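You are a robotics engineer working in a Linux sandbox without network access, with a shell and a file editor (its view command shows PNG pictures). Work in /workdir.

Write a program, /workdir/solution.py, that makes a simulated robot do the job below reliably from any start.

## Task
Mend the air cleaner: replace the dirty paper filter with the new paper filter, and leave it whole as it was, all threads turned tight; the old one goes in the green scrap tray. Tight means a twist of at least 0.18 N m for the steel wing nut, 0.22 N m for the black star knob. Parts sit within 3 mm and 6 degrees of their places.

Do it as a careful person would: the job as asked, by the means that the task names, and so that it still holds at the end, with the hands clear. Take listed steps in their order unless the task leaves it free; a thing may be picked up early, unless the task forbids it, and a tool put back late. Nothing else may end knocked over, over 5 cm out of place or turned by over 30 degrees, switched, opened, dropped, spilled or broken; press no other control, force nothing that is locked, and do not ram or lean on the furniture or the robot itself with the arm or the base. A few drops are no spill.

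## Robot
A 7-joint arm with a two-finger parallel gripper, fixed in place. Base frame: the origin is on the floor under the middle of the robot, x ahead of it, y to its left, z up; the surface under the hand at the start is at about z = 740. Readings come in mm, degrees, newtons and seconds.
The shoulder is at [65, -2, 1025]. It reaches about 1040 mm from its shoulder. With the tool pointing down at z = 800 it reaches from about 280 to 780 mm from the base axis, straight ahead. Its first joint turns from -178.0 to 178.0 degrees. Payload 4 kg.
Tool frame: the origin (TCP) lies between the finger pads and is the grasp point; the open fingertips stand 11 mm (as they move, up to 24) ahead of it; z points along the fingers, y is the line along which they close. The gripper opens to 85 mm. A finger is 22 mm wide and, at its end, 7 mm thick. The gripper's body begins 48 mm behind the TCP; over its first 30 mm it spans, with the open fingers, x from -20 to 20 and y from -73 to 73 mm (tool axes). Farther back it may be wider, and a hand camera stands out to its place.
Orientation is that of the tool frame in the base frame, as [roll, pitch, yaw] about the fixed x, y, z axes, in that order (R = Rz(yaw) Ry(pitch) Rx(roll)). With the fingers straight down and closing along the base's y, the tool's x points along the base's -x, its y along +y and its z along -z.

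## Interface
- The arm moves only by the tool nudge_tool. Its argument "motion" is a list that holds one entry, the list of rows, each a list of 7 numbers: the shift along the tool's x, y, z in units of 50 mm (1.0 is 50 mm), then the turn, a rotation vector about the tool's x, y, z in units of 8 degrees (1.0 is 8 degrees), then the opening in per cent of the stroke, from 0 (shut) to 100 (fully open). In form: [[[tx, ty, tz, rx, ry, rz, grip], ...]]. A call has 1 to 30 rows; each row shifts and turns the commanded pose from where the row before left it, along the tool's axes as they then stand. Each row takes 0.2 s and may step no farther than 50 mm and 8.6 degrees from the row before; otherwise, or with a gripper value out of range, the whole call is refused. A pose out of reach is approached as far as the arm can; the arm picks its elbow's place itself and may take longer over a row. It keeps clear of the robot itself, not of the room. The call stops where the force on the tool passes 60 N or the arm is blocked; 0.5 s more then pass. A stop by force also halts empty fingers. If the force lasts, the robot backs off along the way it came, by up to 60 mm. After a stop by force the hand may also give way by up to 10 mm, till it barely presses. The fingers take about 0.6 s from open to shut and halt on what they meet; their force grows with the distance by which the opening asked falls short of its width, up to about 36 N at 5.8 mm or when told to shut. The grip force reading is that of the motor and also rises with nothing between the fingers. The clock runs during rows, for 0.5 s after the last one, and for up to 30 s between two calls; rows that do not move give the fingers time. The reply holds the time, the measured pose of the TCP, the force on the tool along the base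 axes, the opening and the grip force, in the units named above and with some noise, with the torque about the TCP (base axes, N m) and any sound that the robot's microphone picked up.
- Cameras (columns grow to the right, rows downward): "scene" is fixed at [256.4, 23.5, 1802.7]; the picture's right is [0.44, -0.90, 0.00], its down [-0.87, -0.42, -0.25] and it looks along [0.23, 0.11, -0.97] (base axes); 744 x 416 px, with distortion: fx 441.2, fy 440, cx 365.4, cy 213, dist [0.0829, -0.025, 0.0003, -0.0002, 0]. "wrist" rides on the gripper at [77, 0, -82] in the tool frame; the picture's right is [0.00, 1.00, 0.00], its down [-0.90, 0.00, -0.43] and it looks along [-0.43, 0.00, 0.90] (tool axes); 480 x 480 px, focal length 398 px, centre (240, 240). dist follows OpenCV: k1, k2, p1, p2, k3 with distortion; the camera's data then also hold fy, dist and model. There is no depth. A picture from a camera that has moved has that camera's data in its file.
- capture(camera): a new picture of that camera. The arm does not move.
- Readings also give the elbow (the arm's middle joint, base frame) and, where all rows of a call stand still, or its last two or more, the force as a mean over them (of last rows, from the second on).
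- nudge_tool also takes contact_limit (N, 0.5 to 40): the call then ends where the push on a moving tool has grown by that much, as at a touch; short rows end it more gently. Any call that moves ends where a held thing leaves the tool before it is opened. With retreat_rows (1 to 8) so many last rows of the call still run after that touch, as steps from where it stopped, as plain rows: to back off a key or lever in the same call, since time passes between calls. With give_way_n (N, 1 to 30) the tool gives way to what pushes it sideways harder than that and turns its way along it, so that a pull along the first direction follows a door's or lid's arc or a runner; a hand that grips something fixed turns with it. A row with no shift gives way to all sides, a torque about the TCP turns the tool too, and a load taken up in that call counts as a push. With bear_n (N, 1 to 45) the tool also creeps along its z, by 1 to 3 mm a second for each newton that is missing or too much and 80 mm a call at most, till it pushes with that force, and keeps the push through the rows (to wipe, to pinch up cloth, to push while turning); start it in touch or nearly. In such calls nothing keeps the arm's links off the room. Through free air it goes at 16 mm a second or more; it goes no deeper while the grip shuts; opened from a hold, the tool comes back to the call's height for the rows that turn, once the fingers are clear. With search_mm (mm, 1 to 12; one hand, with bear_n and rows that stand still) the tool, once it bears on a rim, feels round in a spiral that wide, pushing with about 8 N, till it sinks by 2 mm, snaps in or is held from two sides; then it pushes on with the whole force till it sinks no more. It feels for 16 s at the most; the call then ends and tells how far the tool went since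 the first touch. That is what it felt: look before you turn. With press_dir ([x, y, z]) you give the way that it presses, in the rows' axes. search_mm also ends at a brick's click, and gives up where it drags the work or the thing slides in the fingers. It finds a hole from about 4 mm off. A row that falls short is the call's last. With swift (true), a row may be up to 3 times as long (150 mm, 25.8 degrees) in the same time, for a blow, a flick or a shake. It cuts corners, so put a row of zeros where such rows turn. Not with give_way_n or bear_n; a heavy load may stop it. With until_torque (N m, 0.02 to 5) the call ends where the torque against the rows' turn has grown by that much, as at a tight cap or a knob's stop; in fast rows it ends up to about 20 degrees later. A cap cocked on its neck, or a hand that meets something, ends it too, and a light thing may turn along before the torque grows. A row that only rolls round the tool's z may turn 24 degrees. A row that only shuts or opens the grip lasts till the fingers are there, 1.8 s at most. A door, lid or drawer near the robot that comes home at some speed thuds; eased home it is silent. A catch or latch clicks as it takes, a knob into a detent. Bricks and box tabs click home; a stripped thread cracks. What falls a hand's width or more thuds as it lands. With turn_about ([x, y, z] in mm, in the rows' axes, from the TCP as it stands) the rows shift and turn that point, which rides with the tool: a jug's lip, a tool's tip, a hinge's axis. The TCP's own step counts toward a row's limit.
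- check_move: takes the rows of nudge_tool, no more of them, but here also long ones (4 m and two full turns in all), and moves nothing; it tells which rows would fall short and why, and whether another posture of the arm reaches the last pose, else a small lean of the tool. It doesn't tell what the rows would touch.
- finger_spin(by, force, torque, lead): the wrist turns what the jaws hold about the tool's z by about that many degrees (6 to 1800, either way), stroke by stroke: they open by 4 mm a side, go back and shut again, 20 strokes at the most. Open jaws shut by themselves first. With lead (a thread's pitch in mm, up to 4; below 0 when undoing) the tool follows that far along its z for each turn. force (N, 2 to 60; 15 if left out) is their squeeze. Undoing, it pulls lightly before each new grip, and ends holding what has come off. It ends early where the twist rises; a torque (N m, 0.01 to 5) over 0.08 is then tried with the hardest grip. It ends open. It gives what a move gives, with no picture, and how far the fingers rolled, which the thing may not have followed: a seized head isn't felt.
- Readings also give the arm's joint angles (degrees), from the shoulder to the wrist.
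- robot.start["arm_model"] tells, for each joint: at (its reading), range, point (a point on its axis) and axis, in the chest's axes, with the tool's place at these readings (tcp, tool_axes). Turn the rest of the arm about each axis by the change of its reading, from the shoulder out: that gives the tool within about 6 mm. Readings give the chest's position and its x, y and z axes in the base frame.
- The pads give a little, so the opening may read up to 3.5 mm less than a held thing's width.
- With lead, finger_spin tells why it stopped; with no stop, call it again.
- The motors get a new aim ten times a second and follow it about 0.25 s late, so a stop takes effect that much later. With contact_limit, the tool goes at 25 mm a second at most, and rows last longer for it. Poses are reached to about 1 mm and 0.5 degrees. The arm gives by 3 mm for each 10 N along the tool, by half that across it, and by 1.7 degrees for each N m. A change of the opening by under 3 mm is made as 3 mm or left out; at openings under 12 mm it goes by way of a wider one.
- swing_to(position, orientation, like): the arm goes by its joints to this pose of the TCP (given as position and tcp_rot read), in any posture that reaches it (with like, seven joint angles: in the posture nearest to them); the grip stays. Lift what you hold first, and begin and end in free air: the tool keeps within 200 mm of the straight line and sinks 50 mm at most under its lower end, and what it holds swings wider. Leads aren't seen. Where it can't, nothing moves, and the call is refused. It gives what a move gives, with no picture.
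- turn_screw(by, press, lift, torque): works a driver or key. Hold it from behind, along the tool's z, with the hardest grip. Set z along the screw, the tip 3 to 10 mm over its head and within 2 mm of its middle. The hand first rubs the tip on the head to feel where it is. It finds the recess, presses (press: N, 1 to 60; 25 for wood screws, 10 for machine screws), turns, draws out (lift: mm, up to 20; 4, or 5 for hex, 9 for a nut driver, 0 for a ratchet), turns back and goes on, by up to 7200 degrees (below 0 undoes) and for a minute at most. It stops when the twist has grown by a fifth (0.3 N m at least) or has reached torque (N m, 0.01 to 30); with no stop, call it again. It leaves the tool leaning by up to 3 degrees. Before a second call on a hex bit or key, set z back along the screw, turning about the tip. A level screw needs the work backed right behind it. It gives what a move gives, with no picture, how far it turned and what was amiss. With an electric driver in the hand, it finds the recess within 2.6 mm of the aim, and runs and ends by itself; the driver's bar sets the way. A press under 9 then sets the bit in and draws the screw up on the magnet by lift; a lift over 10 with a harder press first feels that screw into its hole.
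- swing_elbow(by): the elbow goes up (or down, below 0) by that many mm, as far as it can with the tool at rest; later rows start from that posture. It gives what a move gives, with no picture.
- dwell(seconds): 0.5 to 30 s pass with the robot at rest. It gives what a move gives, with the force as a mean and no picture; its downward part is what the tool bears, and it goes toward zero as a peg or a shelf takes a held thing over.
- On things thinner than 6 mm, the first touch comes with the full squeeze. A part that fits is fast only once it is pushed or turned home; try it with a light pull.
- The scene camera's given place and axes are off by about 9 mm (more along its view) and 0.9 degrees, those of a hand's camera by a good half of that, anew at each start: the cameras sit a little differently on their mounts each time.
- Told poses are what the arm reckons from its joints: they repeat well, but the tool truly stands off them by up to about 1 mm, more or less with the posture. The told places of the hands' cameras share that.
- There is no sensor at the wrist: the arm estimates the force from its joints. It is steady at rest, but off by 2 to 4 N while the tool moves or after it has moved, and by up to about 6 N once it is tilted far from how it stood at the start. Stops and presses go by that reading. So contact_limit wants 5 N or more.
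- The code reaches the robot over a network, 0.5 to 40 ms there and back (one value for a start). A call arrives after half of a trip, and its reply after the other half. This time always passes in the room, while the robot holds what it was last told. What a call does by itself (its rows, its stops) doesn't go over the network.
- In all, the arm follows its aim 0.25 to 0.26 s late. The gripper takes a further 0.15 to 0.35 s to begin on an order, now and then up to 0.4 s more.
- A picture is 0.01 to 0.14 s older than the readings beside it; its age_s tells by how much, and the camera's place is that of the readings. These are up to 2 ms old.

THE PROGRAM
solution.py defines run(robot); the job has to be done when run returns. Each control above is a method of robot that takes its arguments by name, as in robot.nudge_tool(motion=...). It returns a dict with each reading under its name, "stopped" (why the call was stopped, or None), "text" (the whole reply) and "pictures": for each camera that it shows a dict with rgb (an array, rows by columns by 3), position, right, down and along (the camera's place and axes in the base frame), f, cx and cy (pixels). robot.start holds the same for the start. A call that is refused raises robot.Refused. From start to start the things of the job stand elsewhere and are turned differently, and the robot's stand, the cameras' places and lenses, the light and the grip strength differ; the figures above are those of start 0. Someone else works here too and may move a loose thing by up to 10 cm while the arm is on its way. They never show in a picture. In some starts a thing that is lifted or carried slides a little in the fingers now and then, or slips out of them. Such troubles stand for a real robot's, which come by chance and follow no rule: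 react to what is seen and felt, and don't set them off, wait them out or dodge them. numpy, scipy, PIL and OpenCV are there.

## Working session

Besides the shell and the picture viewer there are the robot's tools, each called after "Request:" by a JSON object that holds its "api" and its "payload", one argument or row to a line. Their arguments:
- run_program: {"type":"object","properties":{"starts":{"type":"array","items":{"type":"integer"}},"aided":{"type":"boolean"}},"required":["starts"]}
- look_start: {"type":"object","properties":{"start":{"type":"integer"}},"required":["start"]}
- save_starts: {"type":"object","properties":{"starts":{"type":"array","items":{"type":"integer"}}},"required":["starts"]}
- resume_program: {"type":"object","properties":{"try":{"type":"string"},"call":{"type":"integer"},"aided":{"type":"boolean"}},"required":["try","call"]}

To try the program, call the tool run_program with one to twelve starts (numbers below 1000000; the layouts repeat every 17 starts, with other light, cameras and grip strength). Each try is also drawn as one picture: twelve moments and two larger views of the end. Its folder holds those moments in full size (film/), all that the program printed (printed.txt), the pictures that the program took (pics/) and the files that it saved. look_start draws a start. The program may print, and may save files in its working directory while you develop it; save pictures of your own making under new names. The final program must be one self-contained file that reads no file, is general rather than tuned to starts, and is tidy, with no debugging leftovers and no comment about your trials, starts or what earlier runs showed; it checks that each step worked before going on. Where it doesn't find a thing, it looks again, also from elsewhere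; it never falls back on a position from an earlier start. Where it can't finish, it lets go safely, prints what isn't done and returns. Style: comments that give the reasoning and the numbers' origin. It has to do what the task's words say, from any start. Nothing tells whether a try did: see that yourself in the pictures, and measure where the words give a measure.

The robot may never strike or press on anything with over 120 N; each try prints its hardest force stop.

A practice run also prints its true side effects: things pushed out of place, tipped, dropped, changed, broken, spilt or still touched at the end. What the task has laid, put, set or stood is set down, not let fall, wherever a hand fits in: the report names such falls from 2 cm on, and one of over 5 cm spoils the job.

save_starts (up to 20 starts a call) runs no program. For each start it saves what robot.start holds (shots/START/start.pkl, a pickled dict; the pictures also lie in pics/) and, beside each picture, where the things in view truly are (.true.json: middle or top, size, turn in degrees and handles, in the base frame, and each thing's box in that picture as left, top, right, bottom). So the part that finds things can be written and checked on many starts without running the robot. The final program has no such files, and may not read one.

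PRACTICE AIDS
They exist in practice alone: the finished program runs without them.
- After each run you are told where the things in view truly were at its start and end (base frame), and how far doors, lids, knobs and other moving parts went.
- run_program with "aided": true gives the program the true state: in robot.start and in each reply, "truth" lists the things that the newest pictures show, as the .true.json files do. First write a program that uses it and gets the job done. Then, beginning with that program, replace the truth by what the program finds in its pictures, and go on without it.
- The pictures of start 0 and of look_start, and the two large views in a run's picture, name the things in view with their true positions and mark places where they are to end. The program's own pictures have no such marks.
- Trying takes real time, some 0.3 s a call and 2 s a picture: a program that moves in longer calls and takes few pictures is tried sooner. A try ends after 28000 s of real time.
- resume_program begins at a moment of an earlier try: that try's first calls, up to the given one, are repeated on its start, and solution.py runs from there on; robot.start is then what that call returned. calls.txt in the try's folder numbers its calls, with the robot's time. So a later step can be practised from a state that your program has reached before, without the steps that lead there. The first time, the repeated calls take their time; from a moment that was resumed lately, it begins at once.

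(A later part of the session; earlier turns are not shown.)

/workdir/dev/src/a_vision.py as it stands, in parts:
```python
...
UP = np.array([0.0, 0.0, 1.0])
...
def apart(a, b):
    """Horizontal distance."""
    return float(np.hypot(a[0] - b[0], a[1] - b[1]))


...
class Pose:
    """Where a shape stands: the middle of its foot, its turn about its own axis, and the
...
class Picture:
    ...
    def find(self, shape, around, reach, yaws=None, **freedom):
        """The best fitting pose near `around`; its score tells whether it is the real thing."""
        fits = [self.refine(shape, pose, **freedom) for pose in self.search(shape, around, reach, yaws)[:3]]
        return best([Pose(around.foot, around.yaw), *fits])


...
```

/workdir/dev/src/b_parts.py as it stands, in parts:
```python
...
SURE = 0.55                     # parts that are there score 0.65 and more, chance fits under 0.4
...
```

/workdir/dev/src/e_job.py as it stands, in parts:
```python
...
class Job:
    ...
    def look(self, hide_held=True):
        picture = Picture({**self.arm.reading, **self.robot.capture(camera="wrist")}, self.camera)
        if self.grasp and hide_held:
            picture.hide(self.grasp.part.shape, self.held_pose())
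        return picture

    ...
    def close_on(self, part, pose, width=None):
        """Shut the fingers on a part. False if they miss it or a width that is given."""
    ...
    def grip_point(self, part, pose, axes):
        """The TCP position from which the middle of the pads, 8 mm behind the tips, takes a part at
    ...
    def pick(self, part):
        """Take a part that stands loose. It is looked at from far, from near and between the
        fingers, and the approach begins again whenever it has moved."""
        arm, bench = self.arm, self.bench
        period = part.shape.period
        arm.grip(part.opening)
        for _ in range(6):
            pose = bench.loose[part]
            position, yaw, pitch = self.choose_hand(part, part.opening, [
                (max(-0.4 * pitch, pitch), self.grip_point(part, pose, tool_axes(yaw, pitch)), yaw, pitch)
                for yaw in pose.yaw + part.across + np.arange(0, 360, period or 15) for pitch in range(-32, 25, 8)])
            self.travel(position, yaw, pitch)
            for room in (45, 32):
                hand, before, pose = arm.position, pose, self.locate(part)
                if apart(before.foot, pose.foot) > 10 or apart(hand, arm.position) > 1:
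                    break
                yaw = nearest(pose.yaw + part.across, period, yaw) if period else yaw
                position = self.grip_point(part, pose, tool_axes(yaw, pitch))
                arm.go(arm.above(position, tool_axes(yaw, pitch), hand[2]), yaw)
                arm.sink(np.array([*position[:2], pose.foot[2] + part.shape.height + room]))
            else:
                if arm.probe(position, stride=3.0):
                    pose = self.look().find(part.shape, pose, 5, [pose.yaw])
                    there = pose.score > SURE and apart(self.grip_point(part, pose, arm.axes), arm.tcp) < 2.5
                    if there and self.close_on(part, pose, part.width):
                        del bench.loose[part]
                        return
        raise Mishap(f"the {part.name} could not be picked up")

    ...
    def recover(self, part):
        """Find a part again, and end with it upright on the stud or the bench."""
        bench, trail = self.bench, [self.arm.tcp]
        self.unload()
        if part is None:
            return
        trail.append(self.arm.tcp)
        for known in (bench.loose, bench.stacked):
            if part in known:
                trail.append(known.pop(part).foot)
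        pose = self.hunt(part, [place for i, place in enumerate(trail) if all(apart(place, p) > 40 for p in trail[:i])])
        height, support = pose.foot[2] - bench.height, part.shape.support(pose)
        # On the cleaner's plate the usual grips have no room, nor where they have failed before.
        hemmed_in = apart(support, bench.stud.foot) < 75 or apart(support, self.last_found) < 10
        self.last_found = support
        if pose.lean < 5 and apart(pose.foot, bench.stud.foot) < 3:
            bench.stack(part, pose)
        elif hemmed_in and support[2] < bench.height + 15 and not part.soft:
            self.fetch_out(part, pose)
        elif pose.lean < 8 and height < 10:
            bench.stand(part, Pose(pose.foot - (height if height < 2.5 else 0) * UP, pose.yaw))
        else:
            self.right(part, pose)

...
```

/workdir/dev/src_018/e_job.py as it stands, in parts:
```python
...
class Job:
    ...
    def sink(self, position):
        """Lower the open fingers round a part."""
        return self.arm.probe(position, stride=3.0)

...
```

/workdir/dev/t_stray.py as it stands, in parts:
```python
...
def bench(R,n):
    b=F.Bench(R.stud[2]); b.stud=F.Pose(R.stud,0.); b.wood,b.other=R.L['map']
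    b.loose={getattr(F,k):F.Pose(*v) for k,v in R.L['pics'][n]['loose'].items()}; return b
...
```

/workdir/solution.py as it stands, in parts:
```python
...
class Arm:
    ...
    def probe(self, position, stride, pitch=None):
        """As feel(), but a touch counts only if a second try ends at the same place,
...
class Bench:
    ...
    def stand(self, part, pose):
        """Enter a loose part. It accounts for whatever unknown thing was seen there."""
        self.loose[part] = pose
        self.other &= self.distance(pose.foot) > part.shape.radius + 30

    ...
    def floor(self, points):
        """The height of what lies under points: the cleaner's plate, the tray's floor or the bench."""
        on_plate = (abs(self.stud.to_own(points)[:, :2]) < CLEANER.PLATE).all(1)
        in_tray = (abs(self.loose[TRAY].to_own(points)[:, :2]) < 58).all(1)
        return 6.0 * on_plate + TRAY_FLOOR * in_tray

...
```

View /tmp/m58.png

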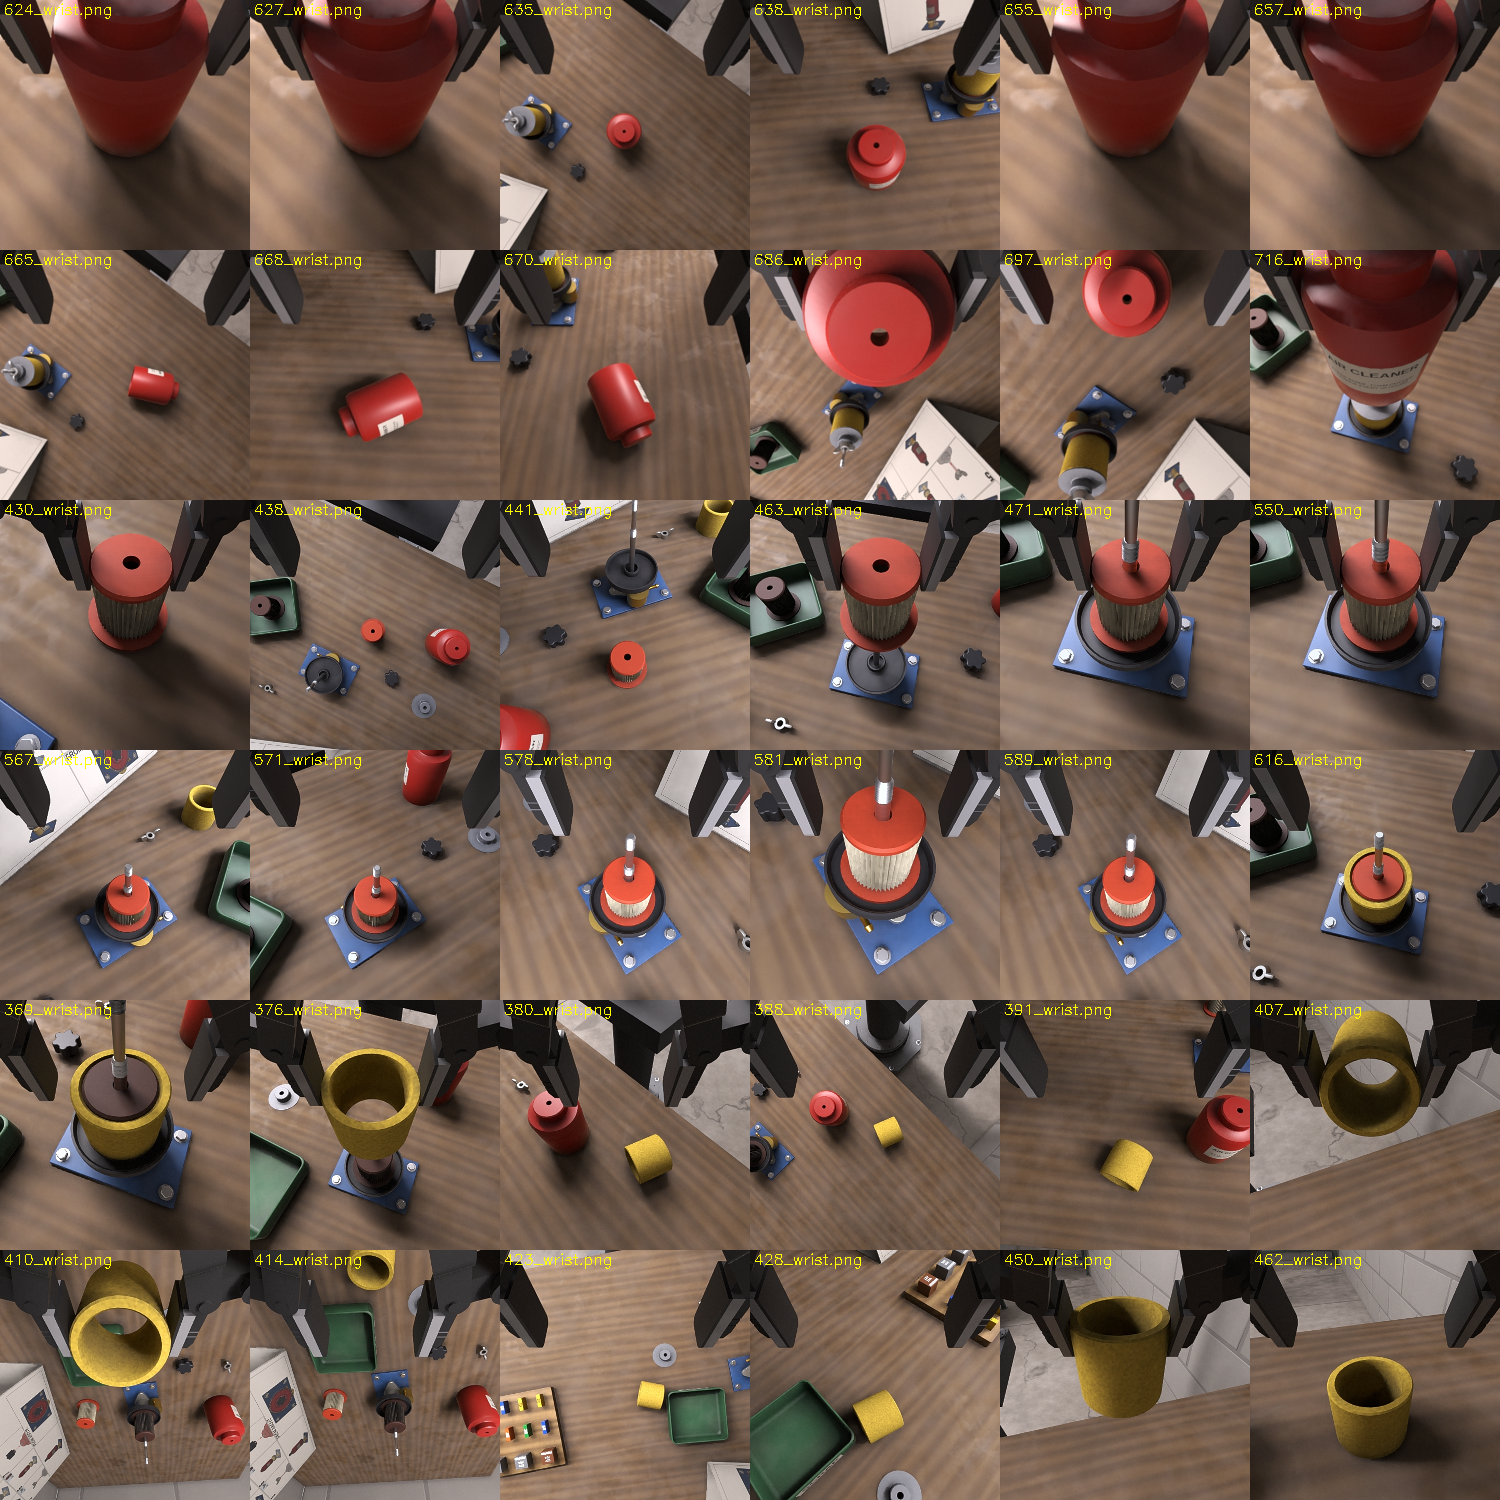

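```bash
cd /workdir && cp solution.py dev/solution_034.py && python - <<'E'
p='dev/src/e_job.py'
s=open(p).read()
old='''                if arm.probe(position, stride=3.0):
                    pose = self.look().find(part.shape, pose, 5, [pose.yaw])
                    there = pose.score > SURE and apart(self.grip_point(part, pose, arm.axes), arm.tcp) < 2.5
                    if there and self.close_on(part, pose, part.width):
                        del bench.loose[part]
                        return
'''
new='''                arm.sink(position, stride=3.0)
                pose = self.look().find(part.shape, pose, 5, [pose.yaw])
                there = pose.score > SURE and apart(self.grip_point(part, pose, arm.axes), arm.tcp) < 2.5
                if there and self.close_on(part, pose, part.width):
                    del bench.loose[part]
                    return
'''
assert old in s; s=s.replace(old,new)
old='''            bench.stand(part, Pose(pose.foot - (height if height < 2.5 else 0) * UP, pose.yaw))
'''
new='''            # What it stands on tells its height better than the pictures do.
            bench.stand(part, Pose(pose.foot + (bench.floor(pose.foot[None])[0] - height) * UP, pose.yaw))
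'''
assert old in s; s=s.replace(old,new)
open(p,'w').write(s)
E
dev/build.sh; cat dev/x_drop.py; cat dev/src/b_parts.py; grep -n "def find" -A48 dev/src/a_vision.py
```

```text
1727 dev/final.py

import random
_P, _CAP = 0.4, 6000
class _Dropper:
    def __init__(s, robot):
        s.robot, s.start, s.Refused = robot, robot.start, robot.Refused
        s.rng = random.Random(int(sum(robot.start['position']) * 10) + _SEED); s.g = None; s.left = 1e9; s.count = 0
    def __getattr__(s, n): return getattr(s.robot, n)
    def nudge_tool(s, motion, **k):
        job = LOG.get('job'); g = job and job.grasp; rows = motion[0]
        if g is not s.g:
            s.g = g; s.left = s.rng.uniform(30, 480) if g and s.rng.random() < _P and s.count < 6 and g.part.name in _PARTS else 1e9
        for i, r in enumerate(rows):
            s.left -= 50 * np.linalg.norm(r[:3])
            if s.left < 0:
                s.left = 1e9; s.count += 1
                wide = min(100, 100 * (job.arm.width + 14) / 85.3)
                k = {a: b for a, b in k.items() if a != 'contact_limit' or True}
                cut = rows[:max(i - 1, 0)] + [q[:6] + [wide] for q in rows[max(i - 1, 0):i + 2]]
                s.robot.nudge_tool(motion=[cut], **k)
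                s.robot.nudge_tool(motion=[[[0] * 6 + [wide]] * 2])
                x = s.robot.nudge_tool(motion=[[[0] * 6 + [r[6]]]])
                x['stopped'] = 'stopped in row 1: the held thing left the tool; the commanded pose is now the measured one'
                print('DROP', g.part.name, x['position'], [(t['centre'], t['foot_top_z'][0], t['tilt']) for t in x.get('truth') or [] if 'centre' in t and _TRUTH[_name(g.part.shape)] in t['name']])
                return x
        return s.robot.nudge_tool(motion=motion, **k)
_run2 = run
def run(robot): _run2(_Dropper(robot))
_SEED = 0
_PARTS = [p.name for p in (DIRTY, NEW, *STACK)]


# ---------------------------------------------------------------- the parts

TRAY_FLOOR = 4.0
STUD_TOP = 162.6
LOWEST_HAND = STUD_TOP - 47     # over the stud: the palm is 48 mm behind the TCP
SURE = 0.55                     # parts that are there score 0.65 and more, chance fits under 0.4


@dataclass(eq=False)
class Part:
    name: str
    shape: Shape
    seat: float = 0.0       # height of its foot in the assembled cleaner
    hold: float = 0.0       # height of the TCP over its foot when it is gripped
    width: float = 0.0      # what the gripper reads on it
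    opening: float = 0.0    # the opening with which the fingers go round it
    entry: float = STUD_TOP     # height of its foot where it first meets something on the way down
    soft: bool = False
    # For the threaded parts:
    lead: float = 0.0       # the thread's pitch
    thread: float = 0.0     # height of its foot where the thread begins
    stroke: float = 0.0     # how far it is undone in one grip: a multiple of its period
    across: float = 0.0     # the hand's yaw against the part's when it is carried
    firm: float = 0.0       # what the gripper reads in the grip for torque, at the part's own yaw

    @property
    def wide_opening(self):
        """The opening with which the fingers go round its widest place."""
        return min(2 * self.shape.radius + 14, 85)


CLEANER = Cleaner()
TRAY = Part("scrap tray", Tray())

# The filters and the foam are held as far down as LOWEST_HAND allows at their seats.
# The small parts are held with the fingertips just above their feet.
KNOB = Part("star knob", Knob(), seat=154, hold=28, width=29.4, opening=46,
            lead=1.0, thread=160.4, stroke=240, firm=29.4)
COVER = Part("cover", Shape(
    [(36.2, 0), (36.2, 81.5), (33.15, 87.85), (21.2, 90.8), (21.2, 102.4), (19.7, 104)],
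    [(36.2, 0), (33.15, 87.85), (21.2, 90.8), (21.2, 102.4), (19.7, 104), (3.7, 104)],
    "red", [(12, 104), (28, 89.5), (36.2, 70)]), seat=50, hold=72, width=71.5, opening=85, entry=119)
# Held by its wing tips the nut stays square and centred; for torque the pads take its hub,
# and the wings then bear on them.
NUT = Part("wing nut", WingNut(), seat=119, hold=26.3, width=36.5, opening=48,
           lead=1.25, thread=128, stroke=180, across=90, firm=14.3)
RETAINER = Part("retainer", Shape(
    [(29.1, 0), (29.1, 1.8), (13.2, 1.9), (13.2, 11.8), (12, 13)], [(29.1, 1.8), (12, 13), (4.4, 13)],
    "grey", [(8, 13), (19, 2), (25, 2), (19, 0)], under=[29.1, 4.4]), seat=106, hold=28, width=25.3, opening=46)
FOAM = Part("foam sleeve", Shape(
    [(29.3, 0), (29.3, 49.9), (28.4, 51)], [(29.3, 0.8), (28.4, 51), (24.1, 51)],
    "yellow", [(26.3, 51), (29.3, 40), (29.3, 20)], under=[24.1]),
    seat=54, hold=62.5, width=56, opening=76, entry=106, soft=True)
DIRTY = Part("dirty filter", paper_filter("dull"), seat=50, hold=67, width=43.7, opening=64)
NEW = Part("new filter", paper_filter("red"), seat=50, hold=67, width=43.4, opening=64)
STACK = (FOAM, RETAINER, NUT, COVER, KNOB)      # what goes over the filter, in that order

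# The foam is only nipped, by 6 mm, so that it stays round enough to go over the filter. Without
# the filter inside, it then bears barely 2 N and may creep down by a millimetre a second,
# so from the bench it is taken deeper.
FOAM_NIP = 52.5
FOAM_DEEP_HOLD = 48.0
474:    def find(self, shape, around, reach, yaws=None, **freedom):
475-        """The best fitting pose near `around`; its score tells whether it is the real thing."""
476-        fits = [self.refine(shape, pose, **freedom) for pose in self.search(shape, around, reach, yaws)[:3]]
477-        return best([Pose(around.foot, around.yaw), *fits])
478-
479-
480-def fit(posed, start, spread, reaches=(4, 3, 2, 1.5)):
481-    """Robust Gauss-Newton fit of parameters x, where posed(x) lists (picture, shape, pose).
482-    `spread` is how far each parameter is expected to lie from `start`."""
483-    x, prior = np.array(start, float), 0.25 / np.square(spread)
484-    for reach in reaches:
485-        matches = [picture.match(shape, pose, reach) for picture, shape, pose in posed(x)]
486-        strength = np.concatenate([match[3] for match in matches])
487-
488-        def misses(values):
489-            return np.concatenate([
490-                ((picture.project(pose.to_base(points)) - pixels) * normals).sum(1)
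491-                for (picture, _, pose), (points, pixels, normals, _) in zip(posed(values), matches)])
492-
493-        first = misses(x)
494-        slopes = np.array([(misses(x + 0.01 * e) - first) / 0.01 for e in np.eye(len(x))]).T
495-        step = np.zeros(len(x))
496-        for _ in range(4):
497-            weights = strength / (1 + (2.5 * (first + slopes @ step) / reach) ** 2)
498-            step = -np.linalg.solve(slopes.T @ (weights[:, None] * slopes) + np.diag(prior),
499-                                    slopes.T @ (weights * first) + prior * (x - start))
500-        x = x + step
501-    posed(x)
502-    return x
503-
504-
505-def attitudes(shape, most):
506-    """Yaws and tilts up to a lean of `most`, so close that any edge is within 3 mm of one."""
507-    step = np.clip(np.degrees(6 / np.hypot(shape.radius, shape.height / 2)), 7, 20)
508-    for lean in np.linspace(0, most, round(most / step) + 1):
509-        for way in np.linspace(0, 360, max(1, round(360 * np.sin(np.radians(lean)) / step)), endpoint=False):
510-            for yaw in np.arange(0, max(shape.period, 1), step):
511-                yield yaw, (*polar(lean, way), 0.0)
512-
513-
514-def triangulate(pictures, shape, place, offsets, most):
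515-    """The pose, in any attitude, that best fits pictures from several sides.
516-    The shape's support is tried at each offset from a place."""
517-    found = []
518-    for yaw, tilt in attitudes(shape, most):
519-        pose = Pose(place - shape.support(Pose(np.zeros(3), yaw, tilt)), yaw, tilt)
520-        scores = sum(picture.likeness(shape, pose, offsets) for picture in pictures)
521-        found.append(Pose(pose.foot + offsets[np.argmax(scores)], yaw, tilt, scores.max()))
522-
```

Request:
{"api": "run_program", "payload": {
  "starts": [69,70,71,72,73,74,75,76,77,78,79,80]
}}

```text
start 69: the program ran to its end; ended at 1220 s after 686 calls; force stops 0; side effects: none; picture: runs/035_start69/film.png
truly, at the start (base frame, mm): new paper filter middle [771.0, 94.0, 768.0], turned -157.0 degrees; red filter cover middle [650.0, 110.0, 842.0], turned -90.0 degrees; black star knob middle [650.0, 110.0, 904.0], turned -90.0 degrees; scrap top [606.0, -51.0, 744.0], turned -91.0 degrees; green scrap tray middle [606.0, -51.0, 757.0], turned -91.0 degrees
truly, at the end (base frame, mm): red filter cover middle [651.0, 110.0, 842.0], turned -90.0 degrees; black star knob middle [650.0, 110.0, 904.0], turned 34.0 degrees; dirty paper filter middle [607.0, -50.0, 772.0], turned -109.0 degrees; green scrap tray middle [606.0, -51.0, 757.0], turned -91.0 degrees
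50.3, 960.1] y-185.2 p0 e [-0.2, -0.2, -0.2] 0.3 F [-1.7, 0.0, -0.7] Tz 0.03 w 45.6 0.1 j7 -1  n5 
  > locate scrap tray t=1218
    #121 find TRAY [606.6, -50.5, 739.7] yaw 88.5 dtool [-0.07, 0.43, -0.0] dyaw -0.0 S 1.00 
  > locate dirty filter t=1218
    #122 find DIRTY [605.9, -49.4, 743.7] yaw 344.3 dtool [-0.05, 0.07, -0.0] dyaw -0.0 S 0.87 
. [571.8, 122.0, 1140.4] y-166.6 p-25 e [-0.5, 0.4, 0.7] 0.0 F [-0.9, -2.8, -0.1] Tz 0.22 w 45.6 0.3 j7 -3  n7 
The air cleaner is mended.
                                                                                                                                                                                                                                                                                                                                                                                                                                                                                                                                                                                                                                                                                                                                                                                                                                                                                                                                                                                                                                                                                                                                                                                                                                                                                                                                                                                                                                                                                                                                                                                                                                                                                                                                                                                                                                                                                                                                                                                        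                                                                                        
END 1220.2

start 70: the program ran to its end; ended at 1295 s after 707 calls; force stops 0; side effects: none; picture: runs/035_start70/film.png
truly, at the start (base frame, mm): new paper filter middle [624.0, 307.0, 768.0], turned -17.0 degrees; red filter cover middle [700.0, 210.0, 842.0], turned -90.0 degrees; black star knob middle [700.0, 210.0, 904.0], turned -90.0 degrees; scrap top [686.0, -22.0, 744.0], turned -101.0 degrees
truly, at the end (base frame, mm): red filter cover middle [700.0, 210.0, 842.0], turned -90.0 degrees; black star knob middle [700.0, 210.0, 904.0], turned 39.0 degrees; dirty paper filter middle [688.0, -20.0, 772.0], turned -112.0 degrees; green scrap tray middle [686.0, -22.0, 757.0], turned -101.0 degrees
.9, -19.9, 962.0] y-181.9 p0 e [0.4, 1.0, 0.4] 0.2 F [-0.2, -1.2, -0.7] Tz 0.16 w 45.5 0.1 j7 -1  n6 
  > locate scrap tray t=1293
    #123 find TRAY [688.1, -21.7, 741.0] yaw 77.1 dtool [1.65, 0.72, -0.0] dyaw 0.0 S 1.00 
  > locate dirty filter t=1293
    #124 find DIRTY [688.7, -20.4, 745.0] yaw 340.0 dtool [0.08, 0.3, 0.0] dyaw 0.0 S 0.97 
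. [571.8, 123.0, 1140.5] y-166.7 p-25 e [-0.4, 1.4, -0.5] -0.1 F [-0.8, -0.1, -1.2] Tz -0.14 w 45.5 0.1 j7 -3  n7 
The air cleaner is mended.
                                                                                                                                                                                                                                                                                                                                                                                                                                                                                                                                                                                                                                                                                                                                                                                                                                                                                                                                                                                                                                                                                                                                                                                                                                                                                                                                                                                                                                                                                                                                                                                                                                                                                                                                                                                                                                                                                                                                                                                                                                                                                
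END 1295.1

start 71: the program ran to its end; ended at 1219 s after 689 calls; force stops 0; side effects: none; picture: runs/035_start71/film.png
truly, at the start (base frame, mm): new paper filter middle [540.0, 298.0, 768.0], turned -77.0 degrees; red filter cover middle [550.0, 160.0, 842.0], turned -90.0 degrees; black star knob middle [550.0, 160.0, 904.0], turned -90.0 degrees; scrap top [521.0, -166.0, 744.0], turned -63.0 degrees; green scrap tray middle [521.0, -166.0, 757.0], turned -63.0 degrees
truly, at the end (base frame, mm): red filter cover middle [551.0, 160.0, 842.0], turned -90.0 degrees; black star knob middle [550.0, 160.0, 904.0], turned 41.0 degrees; dirty paper filter middle [520.0, -164.0, 772.0], turned -127.0 degrees; scrap top [521.0, -166.0, 744.0], turned -63.0 degrees; air cleaner leaflet middle [827.0, 129.0, 873.0], turned -74.0 degrees
165.5, 959.3] y-199.8 p0 e [0.0, 0.2, -0.3] -0.3 F [0.6, 1.5, -0.2] Tz 0.0 w 45.6 0.1 j7 2  n9 
  > locate scrap tray t=1216
    #121 find TRAY [521.1, -167.5, 739.0] yaw 115.0 dtool [1.38, 1.37, -0.01] dyaw -0.0 S 1.00 
  > locate dirty filter t=1216
    #122 find DIRTY [519.6, -164.4, 743.0] yaw 322.3 dtool [-0.14, 0.05, -0.0] dyaw -0.0 S 0.86 
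. [572.0, 120.2, 1138.8] y-166.6 p-25 e [-0.2, -1.5, -0.2] 0.0 F [2.3, 1.9, -0.8] Tz 0.07 w 45.6 0.1 j7 -2  n9 
The air cleaner is mended.
                                                                                                                                                                                                                                                                                                                                                                                                                                                                                                                                                                                                                                                                                                                                                                                                                                                                                                                                                                                                                                                                                                                                                                                                                                                                                                                                                                                                                                                                                                                                                                                                                                                                                                                                                                                                                                                                                                                                                                                                                                                                                
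END 1218.8

start 72: the program ran to its end; ended at 1298 s after 727 calls; force stops 0; side effects: none; picture: runs/035_start72/film.png
truly, at the start (base frame, mm): new paper filter middle [603.0, 317.0, 768.0], turned -6.0 degrees; red filter cover middle [700.0, 160.0, 842.0], turned -90.0 degrees; black star knob middle [700.0, 160.0, 904.0], turned -90.0 degrees; scrap top [592.0, 6.0, 744.0], turned -116.0 degrees
truly, at the end (base frame, mm): red filter cover middle [701.0, 160.0, 842.0], turned -90.0 degrees; black star knob middle [700.0, 160.0, 904.0], turned -87.0 degrees; dirty paper filter middle [590.0, 8.0, 772.0], turned -104.0 degrees; green scrap tray middle [592.0, 6.0, 757.0], turned -116.0 degrees
  . [593.8, 7.5, 960.4] y-179.3 p0 e [0.5, 0.7, -0.0] 0.1 F [-0.4, 2.1, 0.2] Tz -0.09 w 45.5 0.1 j7 2  n5 
  > locate scrap tray t=1295
    #123 find TRAY [594.0, 6.8, 739.8] yaw 64.6 dtool [0.72, -0.02, -0.0] dyaw 0.0 S 1.00 
  > locate dirty filter t=1295
    #124 find DIRTY [590.0, 8.4, 743.8] yaw 346.8 dtool [0.2, 0.07, 0.0] dyaw -0.0 S 0.93 
. [572.8, 121.3, 1139.9] y-166.6 p-25 e [0.6, -0.3, 0.1] -0.1 F [-0.5, 1.6, -0.2] Tz -0.11 w 45.5 0.1 j7 0  n6 
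The air cleaner is mended.
                                                                                                                                                                                                                                                                                                                                                                                                                                                                                                                                                                                                                                                                                                                                                                                                                                                                                                                                                                                                                                                                                                                                                                                                                                                                                                                                                                                                                                                                                                                                                                                                                                                                                                                                                                                                                                                                                                                                                                                                                                                                                
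END 1297.5

start 73: the program ran to its end; ended at 1279 s after 722 calls; force stops 0; side effects: none; picture: runs/035_start73/film.png
truly, at the start (base frame, mm): new paper filter middle [660.0, 111.0, 768.0], turned -125.0 degrees; red filter cover middle [550.0, 60.0, 842.0], turned -90.0 degrees; black star knob middle [550.0, 60.0, 904.0], turned -90.0 degrees; scrap top [610.0, -195.0, 744.0], turned -97.0 degrees
truly, at the end (base frame, mm): red filter cover middle [550.0, 60.0, 842.0], turned -90.0 degrees; black star knob middle [550.0, 60.0, 904.0], turned 27.0 degrees; dirty paper filter middle [610.0, -195.0, 772.0], turned -117.0 degrees; air cleaner leaflet middle [885.0, 115.0, 873.0], turned -102.0 degrees
.9, 961.4] y-199.4 p0 e [-0.4, -0.3, 0.9] -0.0 F [-0.6, 1.8, -0.7] Tz -0.04 w 45.6 0.0 j7 -1  n7 
  > locate scrap tray t=1275
    #126 find TRAY [610.7, -194.0, 739.9] yaw 265.5 dtool [0.07, 0.37, -0.0] dyaw -0.0 S 1.00 
  > locate dirty filter t=1275
    #127 find DIRTY [609.7, -194.5, 743.9] yaw 333.5 dtool [0.04, 0.4, -0.0] dyaw -0.0 S 0.85 
. [573.1, 120.8, 1139.2] y-166.6 p-25 e [0.9, -0.8, -0.7] 0.0 F [1.3, 0.0, -0.2] Tz -0.08 w 45.6 0.2 j7 -3  n10 
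The air cleaner is mended.
                                                                                                                                                                                                                                                                                                                                                                                                                                                                                                                                                                                                                                                                                                                                                                                                                                                                                                                                                                                                                                                                                                                                                                                                                                                                                                                                                                                                                                                                                                                                                                                                                                                                                                                                                                                                                                                                                                                                                                                                                                                                                
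END 1278.7

start 74: the program ran to its end; ended at 1282 s after 711 calls; force stops 0; side effects: none; picture: runs/035_start74/film.png
truly, at the start (base frame, mm): new paper filter middle [682.0, 404.0, 768.0], turned -65.0 degrees; red filter cover middle [600.0, 210.0, 842.0], turned -90.0 degrees; black star knob middle [600.0, 210.0, 904.0], turned -90.0 degrees; scrap top [509.0, 1.0, 744.0], turned -78.0 degrees
truly, at the end (base frame, mm): red filter cover middle [600.0, 210.0, 842.0], turned -90.0 degrees; black star knob middle [600.0, 210.0, 904.0], turned 43.0 degrees; dirty paper filter middle [510.0, 2.0, 772.0], turned -111.0 degrees; green scrap tray middle [509.0, 1.0, 757.0], turned -78.0 degrees
Tz 0.06 w 45.5 0.1 j7 17  n21 
  > locate scrap tray t=1277
    #123 find TRAY [509.3, 1.6, 740.1] yaw 103.3 dtool [-0.2, 0.14, -0.0] dyaw 0.0 S 0.88 
  > locate dirty filter t=1277
    #124 find DIRTY [510.5, 1.6, 744.1] yaw 339.0 dtool [0.05, 0.47, -0.0] dyaw -0.0 S 0.88 
swung [0.5, 23.5, 0.5, 93.1, -0.1, 63.3, 0.3] 1280.4 [0.2, 0.2, -0.7] None
. [571.9, 122.0, 1140.0] y-166.6 p-25 e [-0.3, 0.3, -0.1] 0.0 F [0.9, 0.3, -2.8] Tz 0.03 w 45.5 0.1 j7 -1  n6 
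The air cleaner is mended.
                                                                                                                                                                                                                                                                                                                                                                                                                                                                                                                                                                                                                                                                                                                                                                                                                                                                                                                                                                                                                                                                                                                                                                                                                                                                                                                                                                                                                                                                                                                                                                                                                                                                                                                                                                                                                                                                                                                                                                                                                                                                                
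END 1282.3

start 75: the program ran to its end; ended at 1248 s after 711 calls; force stops 0; side effects: none; picture: runs/035_start75/film.png
truly, at the start (base frame, mm): new paper filter middle [377.0, 141.0, 768.0], turned 67.0 degrees; red filter cover middle [550.0, 110.0, 842.0], turned -90.0 degrees; black star knob middle [550.0, 110.0, 904.0], turned -90.0 degrees; scrap top [460.0, -127.0, 744.0], turned -116.0 degrees
truly, at the end (base frame, mm): red filter cover middle [551.0, 110.0, 842.0], turned -90.0 degrees; black star knob middle [550.0, 110.0, 904.0], turned 38.0 degrees; dirty paper filter middle [457.0, -127.0, 772.0], turned -121.0 degrees; air cleaner leaflet middle [826.0, 48.0, 873.0], turned -73.0 degrees
, 960.3] y-198.3 p0 e [-0.1, -0.1, -0.1] -0.1 F [-1.2, 0.3, -0.5] Tz 0.07 w 45.5 0.2 j7 2  n7 
  > locate scrap tray t=1245
    #129 find TRAY [460.9, -126.7, 739.8] yaw 64.0 dtool [-3.95, -5.62, -0.02] dyaw 89.9 S 1.00 
  > locate dirty filter t=1245
    #130 find DIRTY [456.9, -126.2, 743.8] yaw 329.7 dtool [-0.06, -0.02, -0.0] dyaw 0.0 S 0.76 
. [572.3, 121.3, 1140.0] y-166.7 p-25 e [0.1, -0.3, 0.2] -0.1 F [-0.5, 0.9, -1.4] Tz 0.31 w 45.5 0.1 j7 -2  n9 
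The air cleaner is mended.
                                                                                                                                                                                                                                                                                                                                                                                                                                                                                                                                                                                                                                                                                                                                                                                                                                                                                                                                                                                                                                                                                                                                                                                                                                                                                                                                                                                                                                                                                                                                                                                                                                                                                                                                                                                                                                                                                                                                                                                                                                                                                
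END 1248.3

start 76: the program ran to its end; ended at 1252 s after 697 calls; force stops 0; side effects: none; picture: runs/035_start76/film.png
truly, at the start (base frame, mm): new paper filter middle [419.0, 166.0, 768.0], turned 119.0 degrees; red filter cover middle [550.0, 110.0, 842.0], turned -90.0 degrees; black star knob middle [550.0, 110.0, 904.0], turned -90.0 degrees; scrap top [476.0, -75.0, 744.0], turned -57.0 degrees; green scrap tray middle [476.0, -75.0, 757.0], turned -57.0 degrees
truly, at the end (base frame, mm): red filter cover middle [551.0, 110.0, 842.0], turned -89.0 degrees; black star knob middle [550.0, 110.0, 904.0], turned 32.0 degrees; dirty paper filter middle [476.0, -74.0, 772.0], turned -113.0 degrees; air cleaner leaflet middle [854.0, 84.0, 873.0], turned -71.0 degrees; green scrap tray middle [476.0, -75.0, 757.0], turned -57.0 degrees
, -73.0, 960.4] y-190.1 p0 e [0.7, 0.9, -0.2] -0.1 F [-0.4, -1.7, 0.9] Tz -0.1 w 45.5 0.1 j7 -0  n5 
  > locate scrap tray t=1249
    #121 find TRAY [476.5, -73.8, 740.0] yaw 123.8 dtool [0.26, -0.16, -0.0] dyaw -0.0 S 1.00 
  > locate dirty filter t=1249
    #122 find DIRTY [476.2, -73.6, 744.0] yaw 337.3 dtool [0.18, -0.1, 0.0] dyaw 0.0 S 0.92 
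. [572.4, 121.3, 1139.5] y-166.6 p-25 e [0.2, -0.3, -0.5] -0.3 F [0.1, -0.4, 0.4] Tz 0.08 w 45.5 0.1 j7 -3  n8 
The air cleaner is mended.
                                                                                                                                                                                                                                                                                                                                                                                                                                                                                                                                                                                                                                                                                                                                                                                                                                                                                                                                                                                                                                                                                                                                                                                                                                                                                                                                                                                                                                                                                                                                                                                                                                                                                                                                                                                                                                                                                                                                                                                                                                                                                
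END 1251.9

start 77: the program ran to its end; ended at 718 s after 335 calls; force stops 0; side effects: none; picture: runs/035_start77/film.png
truly, at the start (base frame, mm): new paper filter middle [494.0, 152.0, 768.0], turned 42.0 degrees; red filter cover middle [600.0, 110.0, 842.0], turned -90.0 degrees; black star knob middle [600.0, 110.0, 904.0], turned -90.0 degrees; scrap top [573.0, -100.0, 744.0], turned -126.0 degrees
truly, at the end (base frame, mm): new paper filter middle [494.0, 152.0, 768.0], turned 42.0 degrees; red filter cover middle [600.0, 110.0, 842.0], turned -90.0 degrees; scrap top [573.0, -100.0, 744.0], turned -126.0 degrees; blue fuse middle [631.0, -407.0, 762.0], turned -90.0 degrees; brown relay middle [697.0, -410.0, 765.0], turned -90.0 degrees; yellow fuse middle [569.0, -407.0, 762.0], turned -90.0 degrees; green fuse middle [631.0, -449.0, 762.0], turned -90.0 degrees; yellow fuse middle [569.0, -449.0, 762.0], turned -90.0 degrees; grey relay middle [697.0, -470.0, 765.0], turned -90.0 degrees; orange fuse middle [631.0, -491.0, 762.0], turned -90.0 degrees; wooden fuse holder middle [635.0, -470.0, 749.0], turned -90.0 degrees; green scrap tray middle [573.0, -100.0, 757.0], turned -126.0 degrees; blue fuse middle [569.0, -491.0, 762.0], turned -90.0 degrees; green fuse middle [631.0, -533.0, 762.0], turned -90.0 degrees; grey relay middle [697.0, -530.0, 765.0], turned -90.0 degrees; red fuse middle [569.0, -533.0, 762.0], turned -90.0 degrees
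 84.8 0.0 j7 -87  n12 co=6.0 
  . [631.8, -280.9, 1003.7] y-277.0 p-32 e [-0.3, 0.1, -0.8] -0.0 F [2.5, -1.5, -1.4] Tz -0.44 w 84.8 0.1 j7 -87  n1 
Stopped: the star knob is lost. Not done: take off the star knob; take off the cover; take off the wing nut; take off the retainer; take off the foam sleeve; scrap the dirty filter; fit the new filter; fit the foam sleeve; fit the retainer; fit the wing nut; fit the cover; fit the star knob; see that the dirty filter is still in the tray.
                                                                                                                                                                                                                                                                                                                                                                                                                                                                                                                                                                                                                                                                                                                                                                                                                                                                                                                                                                                                                                                                                                                                                                                                                                                                                                                                                                                                                                                                                                                                                                                                                                                                                                                                                                                                                                                                                                                                                                                       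                                                                                         
END 718.1

start 78: the program ran to its end; ended at 1250 s after 708 calls; force stops 0; side effects: none; picture: runs/035_start78/film.png
truly, at the start (base frame, mm): new paper filter middle [793.0, 211.0, 768.0], turned 3.0 degrees; red filter cover middle [650.0, 210.0, 842.0], turned -90.0 degrees; black star knob middle [650.0, 210.0, 904.0], turned -90.0 degrees; scrap top [723.0, 41.0, 744.0], turned -96.0 degrees
truly, at the end (base frame, mm): red filter cover middle [651.0, 209.0, 842.0], turned -90.0 degrees; black star knob middle [650.0, 210.0, 904.0], turned 39.0 degrees; dirty paper filter middle [726.0, 41.0, 772.0], turned -105.0 degrees; green scrap tray middle [723.0, 41.0, 757.0], turned -96.0 degrees
7, 41.5, 959.2] y-176.4 p0 e [-0.2, -0.1, -1.1] 0.2 F [-2.4, 1.6, -0.8] Tz 0.08 w 45.5 0.0 j7 -0  n5 
  > locate scrap tray t=1248
    #124 find TRAY [722.0, 42.2, 739.7] yaw 84.5 dtool [-1.94, -0.7, 0.01] dyaw -0.0 S 0.91 
  > locate dirty filter t=1248
    #125 find DIRTY [725.5, 40.0, 743.7] yaw 344.0 dtool [-0.01, 0.99, -0.0] dyaw 0.0 S 0.92 
. [571.9, 122.2, 1139.8] y-166.7 p-25 e [-0.3, 0.6, 0.1] -0.1 F [-0.3, 0.5, 0.1] Tz -0.18 w 45.5 0.2 j7 -2  n7 
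The air cleaner is mended.
                                                                                                                                                                                                                                                                                                                                                                                                                                                                                                                                                                                                                                                                                                                                                                                                                                                                                                                                                                                                                                                                                                                                                                                                                                                                                                                                                                                                                                                                                                                                                                                                                                                                                                                                                                                                                                                                                                                                                                                                                                                                                
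END 1250.2

start 79: the program ran to its end; ended at 1301 s after 729 calls; force stops 0; side effects: none; picture: runs/035_start79/film.png
truly, at the start (base frame, mm): new paper filter middle [490.0, 168.0, 768.0], turned -141.0 degrees; red filter cover middle [650.0, 160.0, 842.0], turned -90.0 degrees; black star knob middle [650.0, 160.0, 904.0], turned -90.0 degrees; scrap top [565.0, -101.0, 744.0], turned -57.0 degrees
truly, at the end (base frame, mm): red filter cover middle [649.0, 160.0, 842.0], turned -88.0 degrees; black star knob middle [650.0, 160.0, 904.0], turned 41.0 degrees; dirty paper filter middle [565.0, -99.0, 772.0], turned -116.0 degrees; green scrap tray middle [565.0, -101.0, 757.0], turned -57.0 degrees
99.7, 959.6] y-191.2 p0 e [0.1, -0.1, -0.5] -0.0 F [-1.2, 0.5, -2.0] Tz 0.01 w 45.6 0.3 j7 0  n7 
  > locate scrap tray t=1298
    #132 find TRAY [564.6, -99.4, 739.5] yaw 122.5 dtool [-0.39, -0.14, -0.0] dyaw 0.0 S 1.00 
  > locate dirty filter t=1298
    #133 find DIRTY [564.6, -98.1, 743.5] yaw 333.8 dtool [-0.22, -0.03, -0.0] dyaw 0.0 S 0.93 
. [572.4, 121.6, 1139.8] y-166.6 p-25 e [0.2, -0.1, 0.3] -0.1 F [-3.0, -0.6, -1.1] Tz 0.0 w 45.6 0.1 j7 -2  n8 
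The air cleaner is mended.
                                                                                                                                                                                                                                                                                                                                                                                                                                                                                                                                                                                                                                                                                                                                                                                                                                                                                                                                                                                                                                                                                                                                                                                                                                                                                                                                                                                                                                                                                                                                                                                                                                                                                                                                                                                                                                                                                                                                                                                                                                                                                
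END 1300.8

start 80: the program ran to its end; ended at 1279 s after 713 calls; force stops 0; side effects: none; picture: runs/035_start80/film.png
truly, at the start (base frame, mm): new paper filter middle [516.0, 384.0, 768.0], turned -41.0 degrees; red filter cover middle [550.0, 210.0, 842.0], turned -90.0 degrees; black star knob middle [550.0, 210.0, 904.0], turned -90.0 degrees; scrap top [482.0, -91.0, 744.0], turned -115.0 degrees
truly, at the end (base frame, mm): red filter cover middle [550.0, 211.0, 842.0], turned -90.0 degrees; black star knob middle [550.0, 210.0, 904.0], turned 34.0 degrees; dirty paper filter middle [483.0, -90.0, 772.0], turned -125.0 degrees; scrap top [482.0, -91.0, 744.0], turned -115.0 degrees; air cleaner leaflet middle [807.0, 103.0, 873.0], turned -98.0 degrees
 -90.6, 959.8] y-192.0 p0 e [-0.9, -0.5, -0.4] 0.2 F [1.6, 1.7, 0.7] Tz 0.14 w 45.6 0.0 j7 -4  n10 
  > locate scrap tray t=1276
    #125 find TRAY [481.8, -89.9, 739.6] yaw 66.3 dtool [-2.11, 0.21, -0.01] dyaw -0.1 S 0.86 
  > locate dirty filter t=1276
    #126 find DIRTY [482.3, -88.9, 743.6] yaw 324.8 dtool [-0.37, -0.13, -0.0] dyaw -0.0 S 0.91 
. [572.1, 122.3, 1140.1] y-166.7 p-25 e [-0.1, 0.7, 0.5] 0.2 F [0.7, -0.3, 0.3] Tz 0.2 w 45.6 0.1 j7 -5  n8 
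The air cleaner is mended.
                                                                                                                                                                                                                                                                                                                                                                                                                                                                                                                                                                                                                                                                                                                                                                                                                                                                                                                                                                                                                                                                                                                                                                                                                                                                                                                                                                                                                                                                                                                                                                                                                                                                                                                                                                                                                                                                                                                                                                                                                                                                                
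END 1278.9
```

```bash
cd /workdir; grep -n "went wrong" runs/035_*/printed.txt | cut -c1-200; cat dev/show.sh; n=$(grep -n "went wrong" runs/035_start77/printed.txt | head -1 | cut -d: -f1); sed -n "$((n-22)),$((n+14))p" runs/035_start77/printed.txt | cut -c1-220; grep -n "triangulate" runs/035_start77/printed.txt | cut -c1-200
```

```text
runs/035_start77/printed.txt:191:To take off the star knob went wrong: it slipped from the fingers.
runs/035_start79/printed.txt:425:To take off the wing nut went wrong: it slipped from the fingers.
#!/bin/bash
# show.sh run start from to : compact view of the log
sed -n "$3,$4p" runs/$(printf %03d $((10#$1)))_start$2/printed.txt | sed -e 's/: the force on the tool changed.*//' -e 's/, /,/g' -e 's/^ *//' -e 's/ j7 [-0-9]*//' -e 's/ p0 / /' -e 's/ lean -\?0.0//' -e 's/ dyaw -\?0.0//' | cut -c1-200
          . [599.5, 110.2, 928.1] y-62.6 p0 e [-0.3, 0.6, -2.2] 0.2 F [-0.1, 1.1, -1.0] Tz -0.11 w 29.6 32.0 j7 88  n2 
        < resists True
        . [599.5, 110.2, 928.1] y-62.6 p0 e [-0.3, 0.6, 0.3] 0.2 F [-1.1, 0.9, 1.9] Tz -0.11 w 29.6 31.2 j7 88  n1 
      < is_caught True
      . [600.0, 109.5, 927.2] y-62.6 p0 e [0.2, -0.1, -0.6] 0.2 F [-0.2, -1.3, 1.4] Tz -0.16 w 45.5 0.2 j7 88  n1 
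      > regrip star knob  -288.5 t=193
        . [600.3, 108.7, 927.8] y-302.6 p0 e [0.5, -0.9, 0.0] -0.0 F [1.4, -1.2, 0.6] Tz -0.32 w 45.5 0.1 j7 -123  n19 
        #21 find KNOB [599.8, 109.6, 899.4] yaw 237.1 dtool [-0.02, 0.1, 0.49] dyaw -0.3 S 0.97 
        . [599.5, 109.3, 928.1] y-302.6 p0 e [-0.3, -0.3, 0.3] 0.1 F [1.4, -1.0, 0.7] Tz -0.28 w 29.6 32.1 j7 -123  n1 
      . [600.0, 109.8, 928.5] y-62.6 p0 e [0.2, 0.2, 0.7] 0.3 F [2.0, 0.5, 4.4] Tz -0.2 w 29.6 31.8 j7 89  n19 
      . [599.8, 109.7, 928.5] y-62.6 p0 e [-0.0, 0.1, 0.0] -0.0 F [1.5, 0.3, 2.8] Tz -0.16 w 29.6 31.6 j7 88  n1 
      > is_caught t=204
        > resists 1 t=204
          . [599.9, 109.7, 930.4] y-62.6 p0 e [0.1, 0.1, -0.6] -0.1 F [1.4, 1.2, 1.0] Tz -0.31 w 29.6 32.0 j7 88  n2 
        < resists False
        . [599.5, 110.8, 929.3] y-62.6 p0 e [-0.3, 1.2, 0.8] -0.1 F [0.1, 2.2, 1.6] Tz -0.16 w 29.6 32.2 j7 88  n1 
      < is_caught False
    > slide 168.6 t=206
      . [599.5, 110.8, 929.3] y-62.6 p0 e [-0.2, 0.8, 0.8] -0.1 F [-0.1, 1.9, 2.5] Tz -0.17 w 29.6 31.6 j7 88  n1 
      . [599.8, 109.4, 936.2] y-62.6 p0 e [0.1, -0.6, -0.7] -0.2 F [1.6, -0.7, 0.7] Tz -0.26 w 29.6 31.8 j7 89  n6 co=6.0 
  > park t=208
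    . [599.4, 109.2, 960.3] y-62.6 p0 e [-0.3, -0.8, 0.1] -0.2 F [2.3, -0.7, 0.6] Tz -0.12 w 20.0 2.3 j7 89  n1 
To take off the star knob went wrong: it slipped from the fingers.
> recover star knob t=210
  > unload t=210
    . [599.6, 109.1, 960.2] y-62.8 p0 e [0.0, 0.0, 0.0] 0.0 F [2.2, -0.5, 0.5] Tz -0.13 w 0.0 24.6 j7 89  n1 STOP in row 1: the held thing left the tool; the commanded pose is 
    . [598.8, 110.0, 959.8] y-62.6 p0 e [-0.8, 0.1, -0.4] -0.2 F [2.3, -0.5, 0.9] Tz -0.25 w 0.0 24.7 j7 89  n1  heard: thud
    . [599.0, 110.0, 960.0] y-62.6 p0 e [-0.6, 0.1, -0.2] -0.2 F [2.3, -0.5, 0.8] Tz -0.32 w 84.8 0.2 j7 89  n1  heard: thud
    . [599.5, 110.3, 1005.0] y-62.6 p0 e [-0.1, 0.4, 0.4] -0.1 F [3.2, 0.7, 0.5] Tz -0.19 w 84.8 0.0 j7 91  n12 co=6.0 
    . [599.5, 110.1, 1004.7] y-62.6 p0 e [-0.1, 0.2, 0.1] -0.2 F [3.2, 0.7, 0.6] Tz -0.19 w 84.8 0.0 j7 91  n1 
  > hunt star knob  t=216
    swung [9.7, 34.9, -3.1, 65.3, 1.7, 79.6, 104.7] 218.6 [-0.0, 0.3, 0.7] None
    . [599.6, 108.9, 959.9] y-168.5 p0 e [-0.2, -0.6, -0.7] -0.1 F [2.1, 0.6, 1.6] Tz -0.03 w 84.8 0.0 j7 10  n14 
    . [600.2, 109.5, 960.8] y-33.5 p0 e [0.4, -0.0, 0.2] 0.2 F [2.6, 0.4, 0.9] Tz -0.09 w 84.8 0.0 j7 131  n17 
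    . [599.8, 109.6, 960.5] y-123.5 p0 e [-0.0, 0.1, -0.1] 0.1 F [0.9, -0.6, 1.7] Tz -0.08 w 84.8 0.1 j7 50  n12 
    . [599.7, 109.7, 960.4] y-213.5 p0 e [-0.1, 0.2, -0.2] -0.2 F [1.4, -1.3, 0.7] Tz -0.21 w 84.8 0.1 j7 -30  n12 
    . [600.0, 109.4, 960.7] y-303.5 p0 e [0.2, -0.1, 0.1] -0.3 F [0.9, -0.5, 1.2] Tz -0.15 w 84.8 0.1 j7 -110  n12 
206:    #22 triangulate KNOB at [599.8, 109.6, 739.6] -> [608.4, 119.3, 905.9] mid [608.9, 119.2, 915.9] lean 3 way -14 S 0.12 1s 
219:    #29 triangulate KNOB at [231.7, -274.4, 739.6] -> [244.4, -263.2, 763.0] mid [234.9, -263.1, 760.1] lean 107 way 179 S 0.34 15s 
226:    #33 triangulate KNOB at [562.0, -506.0, 739.6] -> [571.8, -482.0, 755.5] mid [571.7, -491.8, 757.8] lean 77 way -91 S 0.45 8s 
233:    #37 triangulate KNOB at [632.0, -544.0, 739.6] -> [607.2, -572.8, 747.7] mid [606.8, -581.1, 753.3] lean 56 way -93 S 0.18 5s 
245:    #44 triangulate KNOB at [582.5, -397.5, 739.6] -> [557.8, -424.8, 750.9] mid [558.0, -415.0, 753.2] lean 77 way 88 S 0.13 5s 
251:    #48 triangulate KNOB at [635.4, -400.8, 739.6] -> [632.3, -398.4, 755.5] mid [632.3, -408.0, 757.9] lean 76 way -90 S 0.42 8s 
257:    #52 triangulate KNOB at [565.8, 50.7, 739.6] -> [577.4, 68.6, 763.1] mid [567.7, 68.5, 760.5] lean 105 way -179 S 0.30 9s 
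263:    #56 triangulate KNOB at [531.8, 109.6, 739.6] -> [574.6, 79.7, 763.4] mid [564.8, 79.6, 761.3] lean 102 way -179 S 0.37 7s 
269:    #60 triangulate KNOB at [633.8, 50.7, 739.6] -> [624.7, 71.8, 758.1] mid [625.1, 62.5, 761.6] lean 69 way -88 S 0.41 8s 
275:    #64 triangulate KNOB at [565.8, 168.4, 739.6] -> [574.9, 146.8, 760.9] mid [575.1, 156.5, 763.5] lean 74 way 89 S 0.47 8s 
281:    #68 triangulate KNOB at [667.8, 109.6, 739.6] -> [693.8, 74.8, 754.7] mid [702.4, 71.8, 758.9] lean 65 way -19 S 0.37 8s 
287:    #72 triangulate KNOB at [633.8, 168.4, 739.6] -> [617.1, 150.9, 757.2] mid [618.7, 160.7, 757.5] lean 88 way 81 S 0.38 8s 
293:    #76 triangulate KNOB at [568.6, -71.3, 739.6] -> [567.1, -41.3, 759.8] mid [559.1, -35.3, 760.4] lean 86 way 143 S 0.15 5s 
299:    #80 triangulate KNOB at [605.3, -97.9, 739.6] -> [647.0, -61.9, 756.8] mid [640.8, -69.7, 755.7] lean 96 way -129 S 0.39 5s 
305:    #84 triangulate KNOB at [542.1, -108.0, 739.6] -> [513.2, -118.0, 752.3] mid [507.3, -125.5, 755.1] lean 74 way -128 S 0.17 4s 
311:    #88 triangulate KNOB at [578.7, -134.5, 739.6] -> [577.8, -158.0, 762.3] mid [585.3, -164.5, 763.5] lean 83 way -41 S 0.01 3s 
327:    #96 triangulate KNOB at [236.7, -186.7, 739.6] -> [220.9, -175.2, 756.1] mid [219.3, -165.4, 755.8] lean 92 way 99 S 0.32 13s 
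333:    #100 triangulate KNOB at [555.0, -390.0, 739.6] -> [523.4, -423.3, 743.5] mid [522.0, -427.3, 752.5] lean 25 way -108 S 0.00 2s 
340:    #104 triangulate KNOB at [615.2, -418.1, 739.6] -> [632.9, -397.4, 757.4] mid [632.9, -407.1, 759.8] lean 76 way -90 S 0.41 7s 
```

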